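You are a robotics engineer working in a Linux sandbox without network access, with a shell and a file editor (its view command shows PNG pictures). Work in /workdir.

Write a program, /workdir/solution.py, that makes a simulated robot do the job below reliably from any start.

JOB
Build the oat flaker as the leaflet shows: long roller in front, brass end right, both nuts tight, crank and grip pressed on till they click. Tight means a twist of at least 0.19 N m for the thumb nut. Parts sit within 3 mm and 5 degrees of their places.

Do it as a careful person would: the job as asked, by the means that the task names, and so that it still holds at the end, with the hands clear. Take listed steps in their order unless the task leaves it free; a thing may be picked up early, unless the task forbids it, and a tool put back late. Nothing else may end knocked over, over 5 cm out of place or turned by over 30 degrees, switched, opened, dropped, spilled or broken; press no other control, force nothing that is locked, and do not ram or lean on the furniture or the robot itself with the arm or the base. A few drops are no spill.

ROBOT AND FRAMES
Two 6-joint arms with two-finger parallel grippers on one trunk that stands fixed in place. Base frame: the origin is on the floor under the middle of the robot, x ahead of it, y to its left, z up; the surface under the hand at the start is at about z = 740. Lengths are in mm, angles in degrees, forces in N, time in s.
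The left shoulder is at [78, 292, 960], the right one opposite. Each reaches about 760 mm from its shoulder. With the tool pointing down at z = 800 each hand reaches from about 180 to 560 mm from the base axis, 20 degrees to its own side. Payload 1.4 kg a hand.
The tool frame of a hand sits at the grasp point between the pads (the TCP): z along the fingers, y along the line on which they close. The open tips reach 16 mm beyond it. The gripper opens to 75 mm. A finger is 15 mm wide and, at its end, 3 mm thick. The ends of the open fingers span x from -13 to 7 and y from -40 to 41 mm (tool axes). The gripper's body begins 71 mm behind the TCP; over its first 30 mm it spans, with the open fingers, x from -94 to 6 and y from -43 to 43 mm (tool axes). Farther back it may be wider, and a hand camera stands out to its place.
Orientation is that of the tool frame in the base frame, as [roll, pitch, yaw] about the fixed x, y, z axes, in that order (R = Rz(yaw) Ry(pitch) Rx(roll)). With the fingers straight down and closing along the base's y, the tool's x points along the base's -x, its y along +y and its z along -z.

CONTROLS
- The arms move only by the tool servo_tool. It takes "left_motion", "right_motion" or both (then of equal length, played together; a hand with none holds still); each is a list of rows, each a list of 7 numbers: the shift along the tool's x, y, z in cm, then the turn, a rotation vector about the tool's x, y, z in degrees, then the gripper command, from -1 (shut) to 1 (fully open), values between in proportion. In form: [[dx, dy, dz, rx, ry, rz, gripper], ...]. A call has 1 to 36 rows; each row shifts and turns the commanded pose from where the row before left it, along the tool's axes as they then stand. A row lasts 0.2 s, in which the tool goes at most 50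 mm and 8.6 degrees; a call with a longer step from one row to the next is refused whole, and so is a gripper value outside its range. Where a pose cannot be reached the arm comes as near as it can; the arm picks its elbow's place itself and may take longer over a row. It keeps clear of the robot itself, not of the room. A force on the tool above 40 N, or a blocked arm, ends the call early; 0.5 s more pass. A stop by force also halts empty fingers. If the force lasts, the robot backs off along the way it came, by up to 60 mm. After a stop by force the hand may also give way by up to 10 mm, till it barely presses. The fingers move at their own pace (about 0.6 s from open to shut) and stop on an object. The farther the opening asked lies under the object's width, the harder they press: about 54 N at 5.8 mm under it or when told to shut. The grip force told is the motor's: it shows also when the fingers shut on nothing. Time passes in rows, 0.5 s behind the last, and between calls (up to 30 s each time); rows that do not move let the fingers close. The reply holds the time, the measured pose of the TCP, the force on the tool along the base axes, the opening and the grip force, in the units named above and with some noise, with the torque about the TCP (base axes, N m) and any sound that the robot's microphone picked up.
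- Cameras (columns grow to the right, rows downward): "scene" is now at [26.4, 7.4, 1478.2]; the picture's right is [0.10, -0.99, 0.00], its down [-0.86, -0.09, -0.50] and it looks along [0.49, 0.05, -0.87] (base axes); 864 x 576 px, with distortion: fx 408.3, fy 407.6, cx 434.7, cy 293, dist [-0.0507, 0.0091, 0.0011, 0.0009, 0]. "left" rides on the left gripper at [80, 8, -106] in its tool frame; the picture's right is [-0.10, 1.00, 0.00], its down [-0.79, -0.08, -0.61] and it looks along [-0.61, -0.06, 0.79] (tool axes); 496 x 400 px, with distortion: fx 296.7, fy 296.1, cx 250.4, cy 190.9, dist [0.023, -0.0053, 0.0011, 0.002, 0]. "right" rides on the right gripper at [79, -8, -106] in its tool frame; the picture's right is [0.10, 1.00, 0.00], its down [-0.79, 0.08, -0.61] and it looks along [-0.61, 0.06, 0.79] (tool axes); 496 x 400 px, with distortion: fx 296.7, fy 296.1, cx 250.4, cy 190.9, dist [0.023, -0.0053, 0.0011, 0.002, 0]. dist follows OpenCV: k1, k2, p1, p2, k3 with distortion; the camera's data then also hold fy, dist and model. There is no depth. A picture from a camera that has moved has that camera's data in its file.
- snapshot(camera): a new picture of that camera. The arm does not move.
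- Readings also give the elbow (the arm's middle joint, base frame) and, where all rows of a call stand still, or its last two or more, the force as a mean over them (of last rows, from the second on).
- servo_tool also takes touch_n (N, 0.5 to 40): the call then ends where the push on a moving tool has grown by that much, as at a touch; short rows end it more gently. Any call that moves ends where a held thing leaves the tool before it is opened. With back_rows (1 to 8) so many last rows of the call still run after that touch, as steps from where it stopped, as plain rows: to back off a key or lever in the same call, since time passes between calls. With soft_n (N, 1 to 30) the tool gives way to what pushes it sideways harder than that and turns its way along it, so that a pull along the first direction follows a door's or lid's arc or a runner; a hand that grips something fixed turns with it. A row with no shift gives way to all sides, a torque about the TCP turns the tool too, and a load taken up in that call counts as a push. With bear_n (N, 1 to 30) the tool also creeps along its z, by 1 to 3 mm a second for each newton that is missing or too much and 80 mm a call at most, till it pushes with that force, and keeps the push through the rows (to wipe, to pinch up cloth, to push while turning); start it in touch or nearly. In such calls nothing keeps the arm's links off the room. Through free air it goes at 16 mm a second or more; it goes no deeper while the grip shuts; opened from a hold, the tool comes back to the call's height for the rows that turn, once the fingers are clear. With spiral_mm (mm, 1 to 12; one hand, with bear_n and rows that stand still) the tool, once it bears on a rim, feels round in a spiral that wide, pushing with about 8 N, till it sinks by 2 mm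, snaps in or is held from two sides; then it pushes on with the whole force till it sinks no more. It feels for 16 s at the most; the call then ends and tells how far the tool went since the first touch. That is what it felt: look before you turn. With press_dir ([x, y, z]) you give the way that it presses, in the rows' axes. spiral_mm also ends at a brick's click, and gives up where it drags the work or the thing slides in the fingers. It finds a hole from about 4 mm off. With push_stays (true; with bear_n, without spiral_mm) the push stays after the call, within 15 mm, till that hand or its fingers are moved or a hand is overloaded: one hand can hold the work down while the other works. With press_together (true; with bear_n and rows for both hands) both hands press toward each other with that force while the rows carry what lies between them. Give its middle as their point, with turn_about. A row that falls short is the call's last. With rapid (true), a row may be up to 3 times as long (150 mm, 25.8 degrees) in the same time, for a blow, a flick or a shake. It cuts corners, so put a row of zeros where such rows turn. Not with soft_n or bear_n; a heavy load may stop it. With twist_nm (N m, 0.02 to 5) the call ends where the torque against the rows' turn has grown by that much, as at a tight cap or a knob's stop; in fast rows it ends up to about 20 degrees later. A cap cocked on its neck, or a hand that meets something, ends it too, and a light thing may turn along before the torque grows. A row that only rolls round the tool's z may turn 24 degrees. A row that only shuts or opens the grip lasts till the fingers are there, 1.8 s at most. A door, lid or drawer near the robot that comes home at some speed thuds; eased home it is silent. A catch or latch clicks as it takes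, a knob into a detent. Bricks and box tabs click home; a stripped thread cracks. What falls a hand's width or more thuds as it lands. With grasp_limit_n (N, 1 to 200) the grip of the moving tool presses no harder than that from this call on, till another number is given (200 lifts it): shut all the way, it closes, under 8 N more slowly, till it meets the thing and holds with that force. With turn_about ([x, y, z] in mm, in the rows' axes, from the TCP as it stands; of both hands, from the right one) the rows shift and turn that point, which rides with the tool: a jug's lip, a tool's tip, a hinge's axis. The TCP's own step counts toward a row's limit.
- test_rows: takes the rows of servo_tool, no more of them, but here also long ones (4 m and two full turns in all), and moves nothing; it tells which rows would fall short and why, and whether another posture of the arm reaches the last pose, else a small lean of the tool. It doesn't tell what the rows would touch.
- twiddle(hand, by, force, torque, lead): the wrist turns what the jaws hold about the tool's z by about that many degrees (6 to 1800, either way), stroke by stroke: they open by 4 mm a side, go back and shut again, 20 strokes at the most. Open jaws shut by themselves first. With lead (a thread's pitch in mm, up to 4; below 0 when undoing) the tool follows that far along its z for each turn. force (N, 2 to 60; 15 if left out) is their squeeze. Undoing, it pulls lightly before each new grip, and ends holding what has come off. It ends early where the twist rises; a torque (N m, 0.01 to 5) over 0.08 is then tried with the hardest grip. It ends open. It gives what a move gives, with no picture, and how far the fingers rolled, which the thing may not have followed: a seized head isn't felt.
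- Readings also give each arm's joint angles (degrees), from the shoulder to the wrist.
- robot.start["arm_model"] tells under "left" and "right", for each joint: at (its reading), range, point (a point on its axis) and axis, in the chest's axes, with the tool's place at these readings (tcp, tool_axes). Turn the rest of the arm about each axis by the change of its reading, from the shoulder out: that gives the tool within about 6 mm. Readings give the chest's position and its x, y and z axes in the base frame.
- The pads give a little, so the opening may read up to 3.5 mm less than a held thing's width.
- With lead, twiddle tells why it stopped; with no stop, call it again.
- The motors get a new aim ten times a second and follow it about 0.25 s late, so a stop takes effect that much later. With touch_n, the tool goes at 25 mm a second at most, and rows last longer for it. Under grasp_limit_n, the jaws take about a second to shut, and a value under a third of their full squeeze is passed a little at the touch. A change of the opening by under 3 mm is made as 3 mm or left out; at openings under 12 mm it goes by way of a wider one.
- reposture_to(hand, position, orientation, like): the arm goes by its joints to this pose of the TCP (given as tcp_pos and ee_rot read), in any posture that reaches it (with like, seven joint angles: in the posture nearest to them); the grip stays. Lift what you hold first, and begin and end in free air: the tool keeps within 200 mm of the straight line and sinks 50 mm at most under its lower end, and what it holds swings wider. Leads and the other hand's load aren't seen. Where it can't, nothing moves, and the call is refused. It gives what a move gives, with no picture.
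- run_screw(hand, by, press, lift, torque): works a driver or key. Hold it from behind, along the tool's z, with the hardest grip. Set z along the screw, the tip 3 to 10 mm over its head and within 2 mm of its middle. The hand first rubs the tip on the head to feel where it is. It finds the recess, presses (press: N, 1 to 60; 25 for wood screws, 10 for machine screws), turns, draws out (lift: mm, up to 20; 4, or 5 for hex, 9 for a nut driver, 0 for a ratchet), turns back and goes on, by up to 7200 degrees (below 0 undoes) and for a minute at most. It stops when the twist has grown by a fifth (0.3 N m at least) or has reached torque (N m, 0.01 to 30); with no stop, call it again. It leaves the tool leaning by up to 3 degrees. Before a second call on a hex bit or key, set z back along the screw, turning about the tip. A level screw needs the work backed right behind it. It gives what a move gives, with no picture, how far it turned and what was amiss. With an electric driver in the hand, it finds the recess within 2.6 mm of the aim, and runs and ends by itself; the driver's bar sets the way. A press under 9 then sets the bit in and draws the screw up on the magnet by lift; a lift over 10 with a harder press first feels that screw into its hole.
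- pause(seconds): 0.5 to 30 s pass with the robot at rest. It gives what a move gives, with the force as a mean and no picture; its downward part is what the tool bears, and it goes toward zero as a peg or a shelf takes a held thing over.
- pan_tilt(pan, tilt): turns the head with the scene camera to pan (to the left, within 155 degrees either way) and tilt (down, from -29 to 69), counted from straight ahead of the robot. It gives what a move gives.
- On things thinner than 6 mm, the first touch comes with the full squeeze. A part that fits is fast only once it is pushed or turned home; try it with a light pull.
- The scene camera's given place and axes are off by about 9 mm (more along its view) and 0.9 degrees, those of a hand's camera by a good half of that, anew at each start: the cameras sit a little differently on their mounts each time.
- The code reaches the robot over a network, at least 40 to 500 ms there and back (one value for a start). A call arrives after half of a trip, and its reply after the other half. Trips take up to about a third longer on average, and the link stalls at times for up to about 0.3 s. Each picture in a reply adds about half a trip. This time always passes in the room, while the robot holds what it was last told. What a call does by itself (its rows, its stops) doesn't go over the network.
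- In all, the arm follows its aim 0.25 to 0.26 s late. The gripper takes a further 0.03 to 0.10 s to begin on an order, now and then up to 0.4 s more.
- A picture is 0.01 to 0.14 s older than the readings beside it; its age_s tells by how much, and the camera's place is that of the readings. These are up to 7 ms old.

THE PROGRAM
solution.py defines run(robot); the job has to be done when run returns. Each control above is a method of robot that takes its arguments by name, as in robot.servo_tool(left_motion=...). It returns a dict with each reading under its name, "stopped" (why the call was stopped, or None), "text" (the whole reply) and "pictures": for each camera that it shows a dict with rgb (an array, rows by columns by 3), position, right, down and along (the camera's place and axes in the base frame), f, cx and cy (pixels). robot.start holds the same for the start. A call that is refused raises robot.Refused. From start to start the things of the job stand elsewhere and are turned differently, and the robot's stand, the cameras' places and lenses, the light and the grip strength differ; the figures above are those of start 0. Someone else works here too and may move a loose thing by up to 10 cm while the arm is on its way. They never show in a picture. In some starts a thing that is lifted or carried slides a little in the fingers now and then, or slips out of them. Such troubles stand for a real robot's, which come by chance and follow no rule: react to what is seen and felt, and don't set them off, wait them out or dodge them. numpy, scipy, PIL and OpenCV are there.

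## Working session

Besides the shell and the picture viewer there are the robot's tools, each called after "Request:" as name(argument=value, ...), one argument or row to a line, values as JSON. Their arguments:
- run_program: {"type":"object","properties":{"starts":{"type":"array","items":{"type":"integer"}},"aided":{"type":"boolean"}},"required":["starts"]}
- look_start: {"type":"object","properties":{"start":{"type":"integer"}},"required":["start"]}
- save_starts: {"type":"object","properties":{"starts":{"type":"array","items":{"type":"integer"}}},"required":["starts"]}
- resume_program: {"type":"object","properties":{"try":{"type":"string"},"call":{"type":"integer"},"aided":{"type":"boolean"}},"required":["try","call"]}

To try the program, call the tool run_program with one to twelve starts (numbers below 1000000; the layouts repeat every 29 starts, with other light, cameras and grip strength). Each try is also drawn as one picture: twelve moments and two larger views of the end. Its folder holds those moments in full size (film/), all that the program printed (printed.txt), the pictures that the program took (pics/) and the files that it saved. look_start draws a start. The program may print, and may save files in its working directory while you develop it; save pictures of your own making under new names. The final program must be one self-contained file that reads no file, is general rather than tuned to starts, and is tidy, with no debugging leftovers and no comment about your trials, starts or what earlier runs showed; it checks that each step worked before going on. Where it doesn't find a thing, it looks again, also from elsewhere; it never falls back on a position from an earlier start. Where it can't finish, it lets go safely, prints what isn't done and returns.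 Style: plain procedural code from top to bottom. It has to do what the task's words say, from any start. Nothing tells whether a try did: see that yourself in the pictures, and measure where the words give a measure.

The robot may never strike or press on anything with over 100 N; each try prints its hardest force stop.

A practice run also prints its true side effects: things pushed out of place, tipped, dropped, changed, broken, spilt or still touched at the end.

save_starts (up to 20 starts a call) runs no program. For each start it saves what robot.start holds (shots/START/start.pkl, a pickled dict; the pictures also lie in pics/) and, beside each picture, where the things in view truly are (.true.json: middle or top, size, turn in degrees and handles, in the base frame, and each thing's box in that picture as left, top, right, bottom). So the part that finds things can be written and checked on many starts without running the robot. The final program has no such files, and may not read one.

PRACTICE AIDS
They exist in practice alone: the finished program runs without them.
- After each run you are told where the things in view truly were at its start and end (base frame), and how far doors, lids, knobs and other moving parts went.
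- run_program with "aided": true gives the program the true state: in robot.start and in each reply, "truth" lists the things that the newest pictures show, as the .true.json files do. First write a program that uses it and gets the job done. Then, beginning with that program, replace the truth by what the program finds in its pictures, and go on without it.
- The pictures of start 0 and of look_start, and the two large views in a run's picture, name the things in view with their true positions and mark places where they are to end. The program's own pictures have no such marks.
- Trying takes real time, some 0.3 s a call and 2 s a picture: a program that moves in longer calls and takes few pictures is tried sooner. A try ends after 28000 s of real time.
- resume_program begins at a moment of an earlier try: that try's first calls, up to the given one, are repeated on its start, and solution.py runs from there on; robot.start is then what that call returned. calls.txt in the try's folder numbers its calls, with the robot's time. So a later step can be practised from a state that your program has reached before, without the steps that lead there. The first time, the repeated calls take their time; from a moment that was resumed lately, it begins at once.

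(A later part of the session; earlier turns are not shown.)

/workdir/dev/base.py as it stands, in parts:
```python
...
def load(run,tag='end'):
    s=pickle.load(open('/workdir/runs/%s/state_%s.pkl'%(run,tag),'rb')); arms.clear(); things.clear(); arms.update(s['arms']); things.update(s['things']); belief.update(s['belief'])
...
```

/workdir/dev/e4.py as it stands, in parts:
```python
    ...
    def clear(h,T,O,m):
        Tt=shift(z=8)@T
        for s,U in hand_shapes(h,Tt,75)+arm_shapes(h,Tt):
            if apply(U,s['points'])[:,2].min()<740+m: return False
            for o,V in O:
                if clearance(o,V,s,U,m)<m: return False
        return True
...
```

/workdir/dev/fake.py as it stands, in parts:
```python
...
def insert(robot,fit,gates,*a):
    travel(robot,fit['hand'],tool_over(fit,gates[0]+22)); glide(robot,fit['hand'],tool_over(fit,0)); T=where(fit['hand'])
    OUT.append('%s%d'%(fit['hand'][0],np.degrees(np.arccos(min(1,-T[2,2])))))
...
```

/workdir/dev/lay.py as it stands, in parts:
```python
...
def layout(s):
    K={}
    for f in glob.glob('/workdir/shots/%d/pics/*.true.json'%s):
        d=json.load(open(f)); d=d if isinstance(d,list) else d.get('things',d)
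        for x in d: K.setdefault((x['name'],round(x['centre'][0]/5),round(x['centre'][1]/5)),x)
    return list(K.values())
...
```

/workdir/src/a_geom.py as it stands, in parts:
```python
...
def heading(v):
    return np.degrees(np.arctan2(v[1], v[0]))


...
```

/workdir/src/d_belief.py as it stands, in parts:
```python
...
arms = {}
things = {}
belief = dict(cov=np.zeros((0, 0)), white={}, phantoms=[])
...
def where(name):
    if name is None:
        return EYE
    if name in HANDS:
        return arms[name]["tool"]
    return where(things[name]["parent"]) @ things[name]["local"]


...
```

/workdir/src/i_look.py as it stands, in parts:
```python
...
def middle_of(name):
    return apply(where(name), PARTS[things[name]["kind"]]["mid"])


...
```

```bash
cd /workdir; cat src/k_base.py src/l_job.py dev/build.py dev/wrap.py dev/fake.py dev/trace.txt dev/all.sh dev/ov.py dev/cl.py dev/base.py dev/after_survey.py
```

```text
# ------------------------------------------------------------------ sliding the base to where both hands reach over it

ROD_OPENING = 24.0
WORK_ROOM = hull_of([box((-100, 150), (-130, 75), (0, 20))], 8.0)


def base_path(site):
    """The poses that the base passes: a small turn is made on the way, a large one at the site."""
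    start = where("base")
    yaw, swing = heading(start[:3, 0]), wrap(heading(site[:3, 0]) - heading(start[:3, 0]))
    early = swing if abs(swing) < 35 else 0
    steps = np.linspace(0, 1, 2 + int(max(gap(start, site)[0] / 25, abs(early) / 10)))
    path = [shift(*start[:2, 3] + share * (site - start)[:2, 3], TABLE) @ turn(2, yaw + share * early) for share in steps]
    return path + [site @ turn(2, angle) for angle in np.linspace(early - swing, 0, 1 + int(abs(swing - early) / 12))[1:]]


def in_the_way(path):
    return [name for name in loose_things() if name not in ("base", "leaflet")
            and min(clearance(PARTS["base"], T, PARTS[things[name]["kind"]], where(name), 18) for T in path) < 18]


def choose_site():
    sites = [shift(405, y, TABLE) @ turn(2, -90) for y in range(-30, 101, 10)]
    return min(sites, key=lambda site: abs(site[1, 3] - 30) / 70 + sum(
        50 if name in FIXTURES else 1 + PARTS[things[name]["kind"]]["radius"] / 50 for name in in_the_way(base_path(site))))


def on_rod(grip, base):
    return shift(*apply(base, (45 * grip["side"], 0, grip["height"]))) @ grip["axes"]


def rod_grips(hand, path):
    """Ways for a hand to hold a rod, each with its shapes at the poses of the path that it can follow."""
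    world, grips = surroundings(hand, ("base",), PARKED[OTHER[hand]]), []
    worlds = [bounded(world["items"] + [(PARTS["base"], T, 0.0)]) for T in path]
    for side, swing, (height, tilt) in itertools.product(BOTH, (10, 30, 50, 70), ((65, 48), (85, 38), (105, 25), (105, 50))):
        grip = dict(hand=hand, side=side, height=height, opening=ROD_OPENING, shapes=[],
                    axes=turn(2, -swing * SIDE[hand]) @ turn(1, -tilt) @ DOWN @ shift(1.5, 0, -5))
        grip["way"] = -STANDOFF * grip["axes"][:3, 2]
        for T, there in zip(path, worlds):
            tool = on_rod(grip, T)
            shapes = robot_shapes(hand, tool, ROD_OPENING)
            if min(slack(hand, tool), slack(hand, shift(*grip["way"]) @ tool)) < 3 or room(shapes, there, 7) < 7:
                break
            grip["shapes"].append(shapes)
        grips.append(grip)
    return grips


def plan_slide(path):
    """A grip for each hand, and how many poses of the path they can take the base through."""
    pairs = [pair for pair in itertools.product(*[rod_grips(hand, path) for hand in HANDS]) if pair[0]["side"] != pair[1]["side"]]
    best, most = None, 1

    def merit(pair, count):
        return count - sum(grip["height"] for grip in pair) / 250

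    for pair in sorted(pairs, key=lambda pair: -merit(pair, min(len(grip["shapes"]) for grip in pair))):
        steps = list(zip(pair[0]["shapes"], pair[1]["shapes"]))
        if best and merit(pair, len(steps)) <= merit(best, most):
            break
        count = next((k for k, (left, right) in enumerate(steps) if room(left, bounded(right), 20) < 20), len(steps))
        if count > 1 and (not best or merit(pair, count) > merit(best, most)):
            best, most = pair, count
    if not best:
        raise Mishap("the rods of the base cannot be reached")
    return best, most


def slide_base(robot, grips, path):
    """Takes a rod in each hand and slides the base along the path; it is too heavy to lift."""
    for grip in grips:
        travel(robot, grip["hand"], outside(grip, on_rod(grip, where("base"))), ROD_OPENING)
        check_place(robot, grip["hand"], "base")
        glide(robot, grip["hand"], shift(*grip["way"]) @ on_rod(grip, where("base")), 10)
        glide(robot, grip["hand"], on_rod(grip, where("base")), 10)
        settle(robot, grip["hand"], on_rod(grip, where("base")), 2.0, 2.0, 2)
        set_opening(robot, grip["hand"], 0)
        if not 3 < arms[grip["hand"]]["width"] < 8:
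            raise Mishap("the fingers missed a rod")
    lags = {hand: inv(arm["reading"]) @ arm["aim"] for hand, arm in arms.items()}
    try:
        for part_way in (path[1:], path[-1:]):
            aims = {grip["hand"]: [arms[grip["hand"]]["aim"]] for grip in grips}
            for T in part_way:
                goals = {grip["hand"]: aim_for(grip["hand"], on_rod(grip, T)) for grip in grips}
                for hand, goal in goals.items():
                    aims[hand] += [blend(aims[hand][-1], goal, share) for share in (0.25, 0.5, 0.75, 1)]
            play(robot, aims)
    finally:
        left, right = (apply(where(grip["hand"]), (-1.5, 0, 5)) for grip in sorted(grips, key=lambda grip: grip["side"]))
        lay("base", shift(*(left + right)[:2] / 2, TABLE) @ turn(2, heading(right - left)), 3.0, 3.0)
    play(robot, {hand: line(arm["aim"], arm["reading"] @ lags[hand], 5) for hand, arm in arms.items()})
    for grip in grips[::-1]:
        set_opening(robot, grip["hand"], ROD_OPENING)
        glide(robot, grip["hand"], outside(grip, where(grip["hand"])), 10)
        track_loose(look(robot, grip["hand"]), "base")
        park(robot, grip["hand"])


def place_base(robot):
    """Clears a way and brings the base before the robot, front forward."""
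    site = choose_site()
    for _ in range(16):
        path = base_path(site)
        belief["reserved"] = [(PARTS["base"], T) for T in path] + [(WORK_ROOM, site)]
        blockers = [name for name in in_the_way(path) if name not in FIXTURES]
        if gap(where("base"), site)[0] < 12 and gap(where("base"), site)[1] < 6:
            belief["reserved"] = [(WORK_ROOM, where("base"))]
            things["base"]["placed"] = True
            return
        if blockers:
            move_aside(robot, blockers[0])
        else:
            refresh(robot)
            if not set(in_the_way(path)) - set(FIXTURES):
                grips, count = plan_slide(path)
                slide_base(robot, grips, path[:count])
    raise Mishap("the base did not get to its place")


# ------------------------------------------------------------------ the steps of the leaflet

def spare(kind):
    return [name for name, thing in things.items() if thing["kind"] == kind and thing["found"] and not thing["placed"]]


def seated_at(kind, pose):
    """The part of a kind that has been placed at a pose on the base."""
    placed = [name for name, thing in things.items() if thing["kind"] == kind and thing["placed"]]
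    return min(placed, key=lambda name: gap(where(name), where("base") @ pose)[0])


def mount(robot, kind, host, seat, gates, out=Z, **wishes):
    """Fetches a part and sets it into its seat on the host."""
    name, hold = fetch(robot, spare(kind), where(host) @ seat, where(host)[:3, :3] @ out * (gates[0] + 22), fine=True, **wishes)
    fit = seat_for(name, hold, host, seat, out)
    insert(robot, fit, gates)
    let_go(robot, name, hold, host)
    check_seated(robot, fit, seat)


def mount_bearing(robot, side, back):
    mount(robot, "bearing", seated_at("cheek", shift(45 * side)), shift(0, 18.6 * back, 75), [30])


def screw_nut(robot, side):
    seat = shift(45 * side, 0, 137.1)
    name, hold = fetch(robot, spare("nut"), where("base") @ seat, 35 * Z, fine=True, axial=True)
    fit = seat_for(name, hold, "base", seat, Z)
    travel(robot, fit["hand"], tool_over(fit, 30))
    inspect(robot, fit)
    let_go(robot, name, hold, "base")
    check_seated(robot, fit, seat)


STEPS = ([("base", place_base)]
         + [("cheek", mount, "cheek", "base", shift(45 * side, 0, 12.7), [137, 6]) for side in BOTH]
         + [("bearing", mount_bearing, side, back) for back in (1, -1) for side in BOTH]
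         + [("short roller", mount, "short", "base", shift(0, 18.6, 99.3), [36, 22]),
            ("long roller", mount, "long", "base", shift(0, -18.6, 99.3), [36, 22])]
         + [("keeper", mount, "keeper", "base", shift(45 * side, 0, 104.4), [32, 13.3]) for side in BOTH]
         + [("deck", mount, "deck", "base", shift(0, 0, 129.4), [20.6])]
         + [("nut", screw_nut, side) for side in BOTH]
         + [("hopper", mount, "hopper", "deck", shift(z=1.2), [6.5]),
            ("lid", mount, "lid", "hopper", shift(z=80.5), [7.5])])


def run(robot):
    begin(robot)
    survey(robot)
    for label, step, *details in STEPS:
        refresh(robot)
        step(robot, *details)
    for hand in HANDS:
        park(robot, hand)
# build.py final | build.py dev [last] | build.py resume RUN FIRST [last] ; env AFTER=file defines AFTER(robot)
import sys,glob,os,pickle,zlib,base64
code=''.join(open(f).read() for f in sorted(glob.glob('/workdir/src/[a-y]_*.py')))
if sys.argv[1]!='final':
    state,first,last=None,0,99
    if sys.argv[1]=='resume':
        tag=sys.argv[3]; raw=open('/workdir/runs/%s/state_%s.pkl'%(sys.argv[2],tag if not tag.isdigit() else '%02d'%int(tag)),'rb').read(); state=base64.b85encode(zlib.compress(raw)); first=int(tag) if tag.isdigit() else 0
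        print('resume at call',pickle.loads(raw)['calls']); last=int(sys.argv[4]) if len(sys.argv)>4 else 99
    elif len(sys.argv)>2: last=int(sys.argv[2])
    code+='\nSTATE=%r\nFIRST,LAST=%d,%d\nAFTER=None\nEXTRA_TRACE=%r\nEXTRA_LEAF=%r\n'%(state,first,last,open('/workdir/dev/trace.txt').readline().split(),open('/workdir/dev/trace.txt').readlines()[1].split())+open('/workdir/dev/wrap.py').read()
    if os.environ.get('AFTER'): code+=open(os.environ['AFTER']).read()
compile(code,'solution.py','exec'); open('/workdir/solution.py','w').write(code)


# ================= dev wrapper (not part of the final program)
import pickle, time, traceback, base64, zlib, os
np.set_printoptions(precision=1, suppress=True, linewidth=250)
DEV = dict(depth=0, calls=0, view=None, t=0.0, f=None, truth=None)
def log(*a):
    if DEV["f"] is None: DEV["f"] = open("log.txt", "w")
    print("%4d %5.0f %s%s" % (DEV["calls"], DEV["t"], " " * DEV["depth"], " ".join(map(str, a))), file=DEV["f"], flush=True)
def tw(T):
    d = untwist(T); return np.r_[d[:3], np.degrees(d[3:])]
def flush_view():
    v = DEV["view"]
    if v is None: return
    DEV["view"] = None
    try:
        back = inv(camera_of(v))
        rec = dict(call=v["call"], snap=DEV["snaps"], rides=v["rides"], mount=v["mount"], cam=camera_of(v), truth=v["truth"], lens={k: v[k] for k in ("f", "fy", "cx", "cy", "dist")},
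                   things={n: (t["kind"], back @ where(n), t["parent"]) for n, t in things.items() if t["found"]},
                   width={h: arms[h]["width"] for h in HANDS}, tool={h: where(h) for h in HANDS}, reading={h: arms[h]["reading"] for h in HANDS})
        with open("looks.pkl", "ab") as f: pickle.dump(rec, f)
    except Exception: traceback.print_exc()
class Spy:
    def __init__(s, r): s.r = r; s.start = r.start; s.Refused = r.Refused
    def __getattr__(s, k):
        f = getattr(s.r, k)
        def g(**kw):
            flush_view()
            out = f(**kw); DEV["calls"] += 1; DEV["snaps"] = DEV.get("snaps", 0) + (k == "snapshot"); DEV["t"] = out.get("time_s", DEV["t"]); DEV["truth"] = out.get("truth")
            if k not in ("snapshot", "servo_tool") or out.get("stopped") or "out of reach" in out["text"] or any(w in out["text"] for w in ("click", "thud", "crack", "sound")):
                log("CALL", k, {a: b for a, b in kw.items() if "motion" not in a}, "|", " ".join(l for l in out["text"].split("\n") if not l.startswith(("left_", "right_", "chest", "head", "time_s")))[:700])
            if k != "snapshot":
                with open("calls.pkl", "ab") as f2: pickle.dump((DEV["calls"], k, kw, {a: b for a, b in out.items() if a not in ("pictures", "truth")}, {h: arms[h]["aim"] for h in arms}), f2)
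            return out
        return g
def short(a):
    if isinstance(a, Spy): return ""
    if isinstance(a, dict) and "rgb" in a: return ""
    if isinstance(a, dict) and "opening" in a: return "[%s g%d v%d open%.0f cost%.1f way%s]" % (a["hand"], a["g"], a["v"], a["opening"], a["cost"], np.round(a["way"]))
    if isinstance(a, dict) and "host" in a: return "<%s>" % a["name"]
    if isinstance(a, dict) and "merit" in a: return "q%.2f c%.2f m%.2f" % (a["quality"], a.get("colour", 0), a["merit"])
    if isinstance(a, dict): return str({k: round(float(v), 2) for k, v in a.items()}) if all(np.isscalar(v) and not isinstance(v, str) for v in a.values()) else "{..}"
    if isinstance(a, np.ndarray): return str(np.round(a[:3, 3])) if a.shape == (4, 4) else str(np.round(a)) if a.size < 4 else ""
    if isinstance(a, (list, tuple, set)): return "(" + ",".join(short(x) for x in list(a)[:4]) + ")"
    return "%.1f" % a if isinstance(a, float) else str(a)
def fit_state(fit):
    T = inv(where(fit["host"]) @ fit["local"]) @ where(fit["name"]); R = fit["local"][:3, :3]; d = tw(T); a = arms[fit["hand"]]
    return "off %s rot %s lag %s F %s w %.1f" % (R @ d[:3], R @ d[3:], lag_of(fit["hand"]), a["force"], a["width"])
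def trace(name, enter=True):
    f = globals().get(name)
    if f is None: return
    def g(*a, **kw):
        t0 = time.process_time(); args = " ".join(filter(None, map(short, a)))
        if enter: log(name, args); DEV["depth"] += 1
        try: out = f(*a, **kw)
        finally: DEV["depth"] -= enter
        dt = time.process_time() - t0
        fit = [x for x in a if isinstance(x, dict) and "host" in x and things[x["name"]]["parent"] in HANDS]
        if not enter or out is not None or fit: log(name, args if not enter else "", "->", short(out) if out is not None else "", fit_state(fit[0]) if fit else "", "(%.0fs)" % dt if dt > 2 else "")
        return out
    globals()[name] = g
for _n in "survey refresh hunt take set_down move_aside fetch insert pass_gate slide_to let_go check_seated check_place wiggle".split() + EXTRA_TRACE: trace(_n)
for _n in "search travel push inspect common_grasp stopover set_opening".split() + EXTRA_LEAF: trace(_n, False)
_look, _track, _confirm = look, track, confirm
def look(robot, camera):
    v = _look(robot, camera); v["call"] = DEV["calls"]; v["truth"] = DEV["truth"]; DEV["view"] = v; return v
def track(view, name, mover, *a, **kw):
    b = inv(camera_of(view)) @ where(name); out = _track(view, name, mover, *a, **kw)
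    log("track", name, out, " ".join(DEV.get("j", [])[-2:]), "moved", tw(inv(b) @ inv(camera_of(view)) @ where(name))); return out
_judged = judged
def judged(*a, **kw):
    f = _judged(*a, **kw); DEV["j"] = DEV.get("j", [])[-1:] + ["m%.2f/q%.2f/L%d/s%.0f" % (f["merit"], f["quality"], f["length"], f.get("strain", 0))]; return f
def confirm(view, names, *a, **kw):
    out = _confirm(view, names, *a, **kw)
    if out: log("confirm", " ".join("%s:%.2f" % (n.replace(" ", ""), m) for n, m in out.items()))
    return out
def save_state(tag):
    pickle.dump(dict(arms=arms, things=things, belief=belief, calls=DEV["calls"]), open("state_%s.pkl" % tag, "wb"))
def load_state(robot):
    s = pickle.loads(zlib.decompress(base64.b85decode(STATE)))
    arms.update(s["arms"]); things.update(s["things"]); belief.update(s["belief"]); DEV["calls"] = s["calls"]
_run, _begin, _survey = run, begin, survey
def _marked(k, step):
    def g(robot, *a):
        if not FIRST <= k <= LAST: return
        log("==== STEP", k, STEPS[k][0]); t0 = time.time()
        try: step(robot, *a)
        except Mishap as e:
            log("MISHAP", e); print(k, "mishap", DEV["calls"], e); raise
        log("==== DONE", k, "%.0fs" % (time.time() - t0)); save_state("%02d" % (k + 1)); DEV["done"] = k
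    return g
def run(robot):
    global begin, survey, STEPS
    robot = Spy(robot); t0 = time.time()
    if STATE: begin, survey = load_state, lambda robot: None
    else:
        def survey(robot): _survey(robot); save_state("00")
    ALL = [(s[0], _marked(k, s[1]), *s[2:]) for k, s in enumerate(STEPS)]
    names = STEPS
    class Part(list):
        def __iter__(s): return iter(ALL[FIRST:LAST + 1])
    STEPS = Part(names)
    try: (AFTER or _run)(robot)
    except Exception:
        log(traceback.format_exc()); print(traceback.format_exc()[-500:])
    flush_view(); save_state("end")
    print("last step done", DEV.get("done"), "calls", DEV["calls"], "real %.0f cpu %.0f sim %.0f" % (time.time() - t0, time.process_time(), DEV["t"]))
# offline dry run of the planning: kinematic robot, no pictures.  fake.py layouts...
exec(open('/workdir/dev/base.py').read())
import traceback
sys.path.insert(0,'/workdir/dev'); from lay import layout
KIND={'flaker base':'base','flaker cheek':'cheek','bearing keeper':'keeper','bronze bearing':'bearing','short roller':'short','long roller':'long','flaker deck':'deck','flaker hopper':'hopper','flaker hopper lid':'lid','flake box':'box','thumb nut':'nut'}
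OUT=[]
def setup(s):
    arms.clear(); things.clear(); belief.update(cov=np.zeros((0,0)),white={},phantoms=[],reserved=[])
    f='/workdir/dev/states/%d.pkl'%s
    for h in HANDS:
        arms[h]=dict(error=ARM_USUAL.copy(),block=new_block(ARM_SPREAD),reading=PARKED[h],aim=PARKED[h],opening=75.,width=75.,holds=None,span=0.,busy=False,force=np.zeros(3)); note_reading(h,PARKED[h])
    add_thing('scene',None)
    for kind,count in STOCK.items():
        for k in range(count): add_thing(kind if count==1 else '%s %d'%(kind,k+1),kind)
    def place(kind,T):
        n=[n for n in missing() if things[n]['kind']==kind]
        if n: lay(n[0],T,.5,.5); things[n[0]]['found']=True
    if os.path.exists(f):
        for n,t in pickle.load(open(f,'rb'))['things'].items():
            if t['found']: place(t['kind'],t['local'])
    else:
        for x in layout(s):
            k=KIND.get(x['name'])
            if k:
                T=turn(2,x['yaw']+(90 if k in('long','short') else 0))@PARTS[k]['rests'][0]; c=apply(T,PARTS[k]['mid']); place(k,shift(x['centre'][0]-c[0],x['centre'][1]-c[1],TABLE)@T)
        m=(middle_of('short')+apply(where('long'),(0,0,0)))/2; place('rack',shift(m[0],m[1],TABLE)@turn(2,heading(where('short')[:3,0])))
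        b=where('base')[:3,3]; place('leaflet',shift(b[0]+180,b[1],TABLE)@turn(2,-90))
        rng=np.random.default_rng(s)
        for n in missing():
            k=things[n]['kind']
            if k:
                for _ in range(999):
                    T=shift(rng.uniform(260,480),rng.uniform(-350,100),TABLE)@turn(2,rng.uniform(0,360))@PARTS[k]['rests'][rng.integers(PARTS[k]['usual']) if k=='grip' else 0]
                    if all(clearance(PARTS[k],T,o,U,30)>=30 for o,U in known_shapes(n)): place(k,T); break
    belief['bench']=ConvexHull([P[:2] for shape,T in known_shapes(None) for P in apply(T,shape['points']) if P[2]<TABLE+15]).equations
def play(robot,paths,**kw):
    for h,p in paths.items():
        T=p[-1].copy(); u,_,v=np.linalg.svd(T[:3,:3]); T[:3,:3]=u@v; arms[h]['aim']=T; note_reading(h,T); arms[h]['width']=max(arms[h]['opening'],arms[h]['span'],5.7)
    return dict(text='',stopped=None)
look=lambda *a:None
track_loose=track_held=inspect=lambda *a:True
confirm=check_place=lambda *a:None
def refresh(robot):
    for h in HANDS: park(robot,h)
def check_seated(robot,fit,seat,*a): put(fit['name'],fit['host'],seat,spread(.3,.3)); things[fit['name']]['placed']=True
def insert(robot,fit,gates,*a):
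    travel(robot,fit['hand'],tool_over(fit,gates[0]+22)); glide(robot,fit['hand'],tool_over(fit,0)); T=where(fit['hand'])
    OUT.append('%s%d'%(fit['hand'][0],np.degrees(np.arccos(min(1,-T[2,2])))))
_take,_aside,_slide,_so=take,move_aside,plan_slide,set_opening
W={}
def take(robot,name,hold,out):
    W[hold['hand']]=grasps_of(PARTS[things[name]['kind']])['width'][hold['g']]; _take(robot,name,hold,out); W.clear()
def set_opening(robot,hand,o):
    _so(robot,hand,o)
    if o==0 and hand in W: arms[hand]['width']=W[hand]
def move_aside(robot,name,finals=()): OUT.append(('~' if not finals else '*')+name[:4]); _aside(robot,name,finals)
def plan_slide(path):
    g,c=_slide(path); OUT.append('slide%d/%d(%s)'%(c,len(path),','.join(str(x['height']) for x in g))); return g,c
if os.path.exists('/workdir/dev/fake2.py'): exec(open('/workdir/dev/fake2.py').read())
if __name__=='__main__':
  for s in map(int,sys.argv[1:]):
    setup(s); OUT.clear(); t0=time.time(); worst=0
    for label,step,*d in STEPS[:int(os.environ.get('N',99))]:
        t1=time.time()
        try: refresh(None); step(None,*d); worst=max(worst,time.time()-t1)
        except Mishap as e: OUT.append('\n   FAIL %s: %s'%(label,e)); break
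    print(s,'%.0fs/%.0f'%(time.time()-t0,worst),' '.join(OUT),flush=True)
look_at slide_base
ease tie_in plan_slide
cd /workdir; export OMP_NUM_THREADS=1 OPENBLAS_NUM_THREADS=1
python3 dev/fake.py $(seq 0 2 28) > /tmp/a.txt 2>&1 & python3 dev/fake.py $(seq 1 2 28) > /tmp/b.txt 2>&1; wait; cat /tmp/a.txt /tmp/b.txt
# ov.py RUN cols size call[:focus[:pad]] ... -> /tmp/m.png  (overlay of the belief after each look)
exec(open('/workdir/dev/base.py').read())
def records(f):
    out=[]
    with open(f,'rb') as h:
        while True:
            try: out.append(pickle.load(h))
            except Exception: return out
def picture_of(run,rec):
    fs=sorted((x for x in glob.glob('/workdir/runs/%s/pics/*.png'%run) if not os.path.basename(x).startswith('000')),key=lambda x:int(os.path.basename(x).split('_')[0]))
    calls=[int(l.split()[0]) for l in open('/workdir/runs/%s/calls.txt'%run) if 'snapshot' in l]
    f=fs[rec["snap"]-1]
    assert rec['rides'] in f,f
    return new_view(dict(rec['lens'],rgb=cv2.imread(f)[:,:,::-1].copy()))
if __name__=='__main__':
    run=sys.argv[1]; R={r['call']:r for r in records('/workdir/runs/%s/looks.pkl'%run)}; ims=[]
    for a in sys.argv[4:]:
        a=a.split(':'); r=R[min(R,key=lambda c:abs(c-int(a[0])))]; v=picture_of(run,r); h=r['rides']
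        cov=[(s,inv(r['mount'])@U) for s,U in own_shades(h,r['width'][h])] if h!='scene' else []
        items=[(PARTS[k],T) for n,(k,T,p) in r['things'].items()] if 'raw' not in a else []
        im=draw(v,items,3,cov,pad=None)
        if len(a)>1 and a[1] not in('','raw'):
            k,T,_=r['things'][a[1].replace('_',' ')]; c=pixels(v,apply(T,PARTS[k]['mid']))*3; half=int(a[2])*3 if len(a)>2 else 300
            if h!='scene': c=np.array(im.shape[1::-1])-c
            im=cv2.copyMakeBorder(im,1500,1500,1500,1500,cv2.BORDER_CONSTANT)[int(c[1])+1500-half:int(c[1])+1500+half,int(c[0])+1500-half:int(c[0])+1500+half].copy()
        cv2.putText(im,str(r['call']),(5,im.shape[0]//14),0,im.shape[0]/450,(255,0,255),2); ims.append(im)
    sheet(ims,int(sys.argv[2]),int(sys.argv[3]))
# cl.py RUN hand first last : calls
exec(open('/workdir/dev/ov.py').read().split("if __name__")[0])
h=sys.argv[2]; np.set_printoptions(precision=1)
for n,k,kw,r,aim in records('/workdir/runs/%s/calls.pkl'%sys.argv[1]):
    if int(sys.argv[3])<=n<=int(sys.argv[4]):
        T=pose(r,h); d=inv(T)@aim[h]
        print(n,k[:6],len(kw.get(h+'_motion',[])),'pos',T[:3,3],'lag',aim[h][:3,3]-T[:3,3],'rot',T[:3,:3]@tw(d)[3:],'F',np.array(r[h+'_ft_force']),'M',r[h+'_torque'],'w',r[h+'_grip_width'],r['stopped'] or '')
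import pickle,sys,time,glob,json,os
for f in sorted(glob.glob('/workdir/src/[a-y]_*.py')): exec(compile(open(f).read(),f,'exec'))
from scipy.spatial.transform import Rotation
np.set_printoptions(precision=2,suppress=True,linewidth=200)
def pose(r,h):
    T=shift(*r[h+'_tcp_pos']); T[:3,:3]=Rotation.from_euler('xyz',r[h+'_ee_rot'],degrees=True).as_matrix(); return T
src=open('/workdir/dev/off.py').read(); exec(src[src.index('def draw'):src.index('def setup')])
def load(run,tag='end'):
    s=pickle.load(open('/workdir/runs/%s/state_%s.pkl'%(run,tag),'rb')); arms.clear(); things.clear(); arms.update(s['arms']); things.update(s['things']); belief.update(s['belief'])
def tw(T):
    d=untwist(T); return np.r_[d[:3],np.degrees(d[3:])]
def AFTER(robot):
    begin(robot); survey(robot); print("missing", missing())
    for h in HANDS: travel(robot, h, shift(-60, 640 * SIDE[h], 1100) @ turn(2, 110 * SIDE[h]) @ turn(1, -60) @ DOWN)
    robot.pan_tilt(pan=150, tilt=-20)
```

```bash
cd /workdir; export OMP_NUM_THREADS=1 OPENBLAS_NUM_THREADS=1; for n in 1 3 4 5 6 7 8 9 10 11 12 13; do cp runs/013_start$n/state_00.pkl dev/states/$n.pkl; done; cat > /tmp/s.py <<'E'
exec(open('/workdir/dev/base.py').read())
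sys.path.insert(0,'/workdir/dev'); from lay import layout
KIND={'flaker base':'base','flaker cheek':'cheek','bearing keeper':'keeper','bronze bearing':'bearing','short roller':'short','long roller':'long','flaker deck':'deck','flaker hopper':'hopper','flaker hopper lid':'lid','flake box':'box','thumb nut':'nut'}
for s in [0,1,2,3,4,5,6,7,8,9,10,11,12,13]:
    st=pickle.load(open('/workdir/dev/states/%d.pkl'%s,'rb')); arms.clear(); things.clear(); arms.update(st['arms']); things.update(st['things']); belief.update(st['belief'])
    b=where('base'); out=[]
    for x in layout(s):
        k=KIND.get(x['name'])
        if k:
            d=min(np.linalg.norm(middle_of(n)[:2]-np.array(x['centre'][:2])) for n,t in things.items() if t['kind']==k and t['found'])
            out.append('%s%.0f'%(k[:3],d))
    print(s,b[:2,3].round(),round(heading(b[:3,0])),' '.join(out),'| crank',middle_of('crank')[:2].round(),'grip',middle_of('grip').round())
E
python3 /tmp/s.py
```

```text
0 [512. 122.] -94 bas10 che9 kee11 bea8 bea8 che9 kee9 bea9 bea9 lon8 sho8 dec11 hop12 lid11 box11 nut8 | crank [ 248. -141.] grip [371. -24. 763.]
1 [536.  91.] -92 bas13 che15 kee17 bea15 bea15 che15 kee17 bea13 bea13 lon15 sho15 dec12 hop9 lid10 box10 nut13 | crank [ 570. -380.] grip [418.   8. 764.]
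2 [540.  40.] -99 bas25 che27 kee30 bea24 che28 kee33 bea25 bea28 lon28 sho28 dec20 lid14 box18 nut23 nut22 | crank [ 500. -313.] grip [349. -68. 751.]
3 [575.   7.] 0 bas16 che18 kee19 bea13 bea14 che19 kee22 bea13 bea16 lon16 sho17 dec15 hop16 lid13 box12 nut12 | crank [ 368. -152.] grip [340. -46. 763.]
4 [536.  14.] -89 bas18 che18 kee19 bea20 bea18 che17 kee19 bea16 bea17 lon15 sho17 dec20 hop22 lid20 box18 nut16 | crank [ 360. -293.] grip [404. -55. 751.]
5 [459.  97.] 102 bas14 che17 kee19 bea13 bea13 che16 kee23 bea17 bea14 lon16 sho16 dec14 hop11 lid10 box13 nut15 | crank [ 301. -266.] grip [370. -41. 751.]
6 [524. 140.] -89 bas4 che4 kee4 bea4 bea4 che4 kee5 bea3 bea4 lon4 sho4 dec3 hop3 lid3 box3 nut4 | crank [ 387. -242.] grip [431.   3. 763.]
7 [555.  62.] 119 bas11 che12 kee16 bea12 bea10 che12 kee18 bea10 bea15 lon10 sho12 dec10 hop12 lid8 box9 nut10 | crank [ 380. -284.] grip [406. -47. 763.]
8 [540.  82.] 93 bas3 che2 kee1 bea1 bea3 che1 kee5 bea3 bea3 lon1 sho0 dec5 hop8 lid7 box8 nut3 | crank [302. -91.] grip [330.  32. 751.]
9 [523.  50.] -90 bas3 che2 kee2 bea3 bea2 che2 kee3 bea3 bea5 lon3 sho3 dec2 hop3 lid3 box3 nut2 | crank [ 381. -322.] grip [337. -21. 763.]
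10 [537. 210.] -90 bas15 che16 kee18 bea15 bea16 che16 kee19 bea15 bea15 lon90 sho61 dec16 hop15 lid14 box16 nut15 | crank [ 617. -126.] grip [405. 192. 751.]
11 [459.  84.] -101 bas11 che12 kee15 bea9 bea13 che13 kee10 bea12 bea12 lon11 sho12 dec10 hop12 lid9 box9 nut10 | crank [ 281. -336.] grip [290.   7. 751.]
12 [532. 139.] -85 bas9 che9 kee10 bea8 bea9 che9 kee11 bea9 bea8 lon10 sho10 dec8 lid9 box8 nut8 nut8 | crank [ 360. -311.] grip [414. -15. 763.]
13 [567.  -3.] 99 bas8 che8 kee9 bea8 bea9 che9 kee8 bea9 bea11 lon11 sho10 dec6 hop5 lid8 box7 nut9 | crank [ 394. -417.] grip [ 417. -154.  751.]
```

View /workdir/start0/pics/000_scene.png

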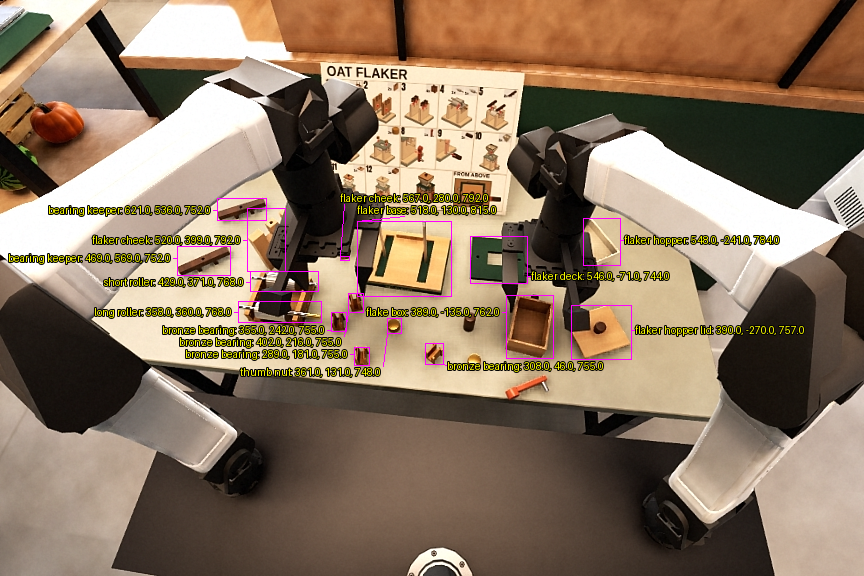

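```bash
cd /workdir; export OMP_NUM_THREADS=1 OPENBLAS_NUM_THREADS=1; python3 dev/build.py resume 011_start0 0 6; N=7 python3 dev/fake.py 0; cat runs/012_start0/log.txt | head -60
```

```text
resume at call 15
0 7s/3 ~nut  ~bear ~bear slide6/6(65,105) l29 l29 l14 l14 l14 l0
  15     0 refresh 
  16     0  hunt 
  16     0 ==== STEP 0 base
  16     0 move_aside nut 1
  16     0  common_grasp {..} {..} -> ([left g232 v2 open40 cost0.3 way[ 0. -0. 45.]],[left g232 v7 open40 cost0.6 way[-16.  16.  39.]])  
  16     0  stopover nut 1 {..} () -> ([left g232 v2 open40 cost0.3 way[ 0. -0. 45.]],[left g232 v7 open40 cost0.6 way[-16.  16.  39.]])  
  16     0  take nut 1 [left g232 v2 open40 cost0.3 way[ 0. -0. 45.]] [ 0.  0. 25.]
  17    52   travel left [350. 122. 828.] 40.5 ->   
  17    52   check_place left nut 1
  18    52    confirm base:0.66 bearing3:0.65 bearing1:0.64 bearing2:0.74
  18    52    track nut 1 True m0.70/q0.70/L226/s1 m0.70/q0.71/L226/s1 moved [ 0.1  0.3 -0.2 -0.1  0.   0.3]
  19    54   check_place left nut 1
  20    54    confirm base:0.57 bearing2:0.61 bearing3:0.77 bearing4:0.79 bearing1:0.74
  20    54    track nut 1 True m0.44/q0.44/L235/s1 m0.54/q0.54/L239/s1 moved [-0.  -0.3 -0.1 -0.   0.1 -0.4]
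  26    60   set_opening left 0 ->   
  28    62   track nut 1 True m0.68/q0.69/L202/s3 m0.77/q0.78/L201/s2 moved [ 0.7 -0.1 -0.2  0.1  0.6 -0.1]
  28    62  set_down nut 1 [left g232 v7 open40 cost0.6 way[-16.  16.  39.]]
  29    67   travel left [480. 325. 786.] ->   
  30    67   track nut 1 True m0.45/q0.68/L201/s2 m0.55/q0.82/L179/s2 moved [ 0.6 -0.1 -0.3  0.   0.1 -0. ]
  30    67   confirm cheek1:0.81 short:0.78 rack:0.68 cheek2:0.81
  36    73   ease left [1. 3. 3.] [-0. -0. -1.] ->   
  36    73   let_go nut 1 [left g232 v7 open40 cost0.6 way[-16.  16.  39.]] None
  37    74    set_opening left 40.5 ->   
  38    77   check_place left nut 1
  39    77    confirm cheek1:0.73 cheek2:0.77 rack:0.69 short:0.75 long:0.71
  39    77    track nut 1 True m0.77/q0.77/L176/s1 m0.78/q0.78/L176/s0 moved [-1.3 -0.2 -0.1 -0.   0.  -0. ]
  39    77 move_aside bearing 1
  39    77  common_grasp {..} {..} -> ([left g122 v0 open41 cost0.3 way[ 0. -0. 45.]],[left g122 v0 open41 cost0.6 way[-0. -0. 45.]])  
  39    77  stopover bearing 1 {..} () -> ([left g122 v0 open41 cost0.3 way[ 0. -0. 45.]],[left g122 v0 open41 cost0.6 way[-0. -0. 45.]])  
  39    77  take bearing 1 [left g122 v0 open41 cost0.3 way[ 0. -0. 45.]] [ 0.  0. 25.]
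  40    82   travel left [397. 208. 813.] 41.2 ->   
  40    82   check_place left bearing 1
  41    82    confirm base:0.68 bearing2:0.63 bearing3:0.66
  41    82    track bearing 1 True m0.72/q0.73/L483/s4 m0.73/q0.73/L483/s2 moved [ 0.1  0.5 -0.2 -0.2  0.1 -0. ]
  43    84   check_place left bearing 1
  44    84    confirm base:0.68 bearing3:0.73 bearing2:0.65
  44    84    track bearing 1 True m0.72/q0.72/L543/s1 m0.73/q0.73/L546/s2 moved [ 0.   0.1 -0.1 -0.1 -0.   0. ]
  49    90   set_opening left 0 ->   
  50    91   CALL servo_tool {} | left joints allow a turn about the tool's z of: [60.0, -180.0] stopped in row 5 (left hand): the held thing left the tool; the commanded pose is now the measured one
  50    91 MISHAP stopped in row 5 (left hand): the held thing left the tool; the commanded pose is now the measured one
  50    91 Traceback (most recent call last):
  File "solution.py", line 2086, in run
    try: (AFTER or _run)(robot)
         ~~~~~~~~~~~~~~~^^^^^^^
  File "solution.py", line 1975, in run
    step(robot, *details)
    ~~~~^^^^^^^^^^^^^^^^^
  File "solution.py", line 2070, in g
    try: step(robot, *a)
         ~~~~^^^^^^^^^^^
  File "solution.py", line 1914, in place_base
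    move_aside(robot, blockers[0])
    ~~~~~~~~~~^^^^^^^^^^^^^^^^^^^^
  File "solution.py", line 2038, in g
    try: out = f(*a, **kw)
               ~^^^^^^^^^^
  File "solution.py", line 1673, in move_aside
    take(robot, name, holds[0], start["out"])
    ~~~~^^^^^^^^^^^^^^^^^^^^^^^^^^^^^^^^^^^^^
  File "solution.py", line 2038, in g
```

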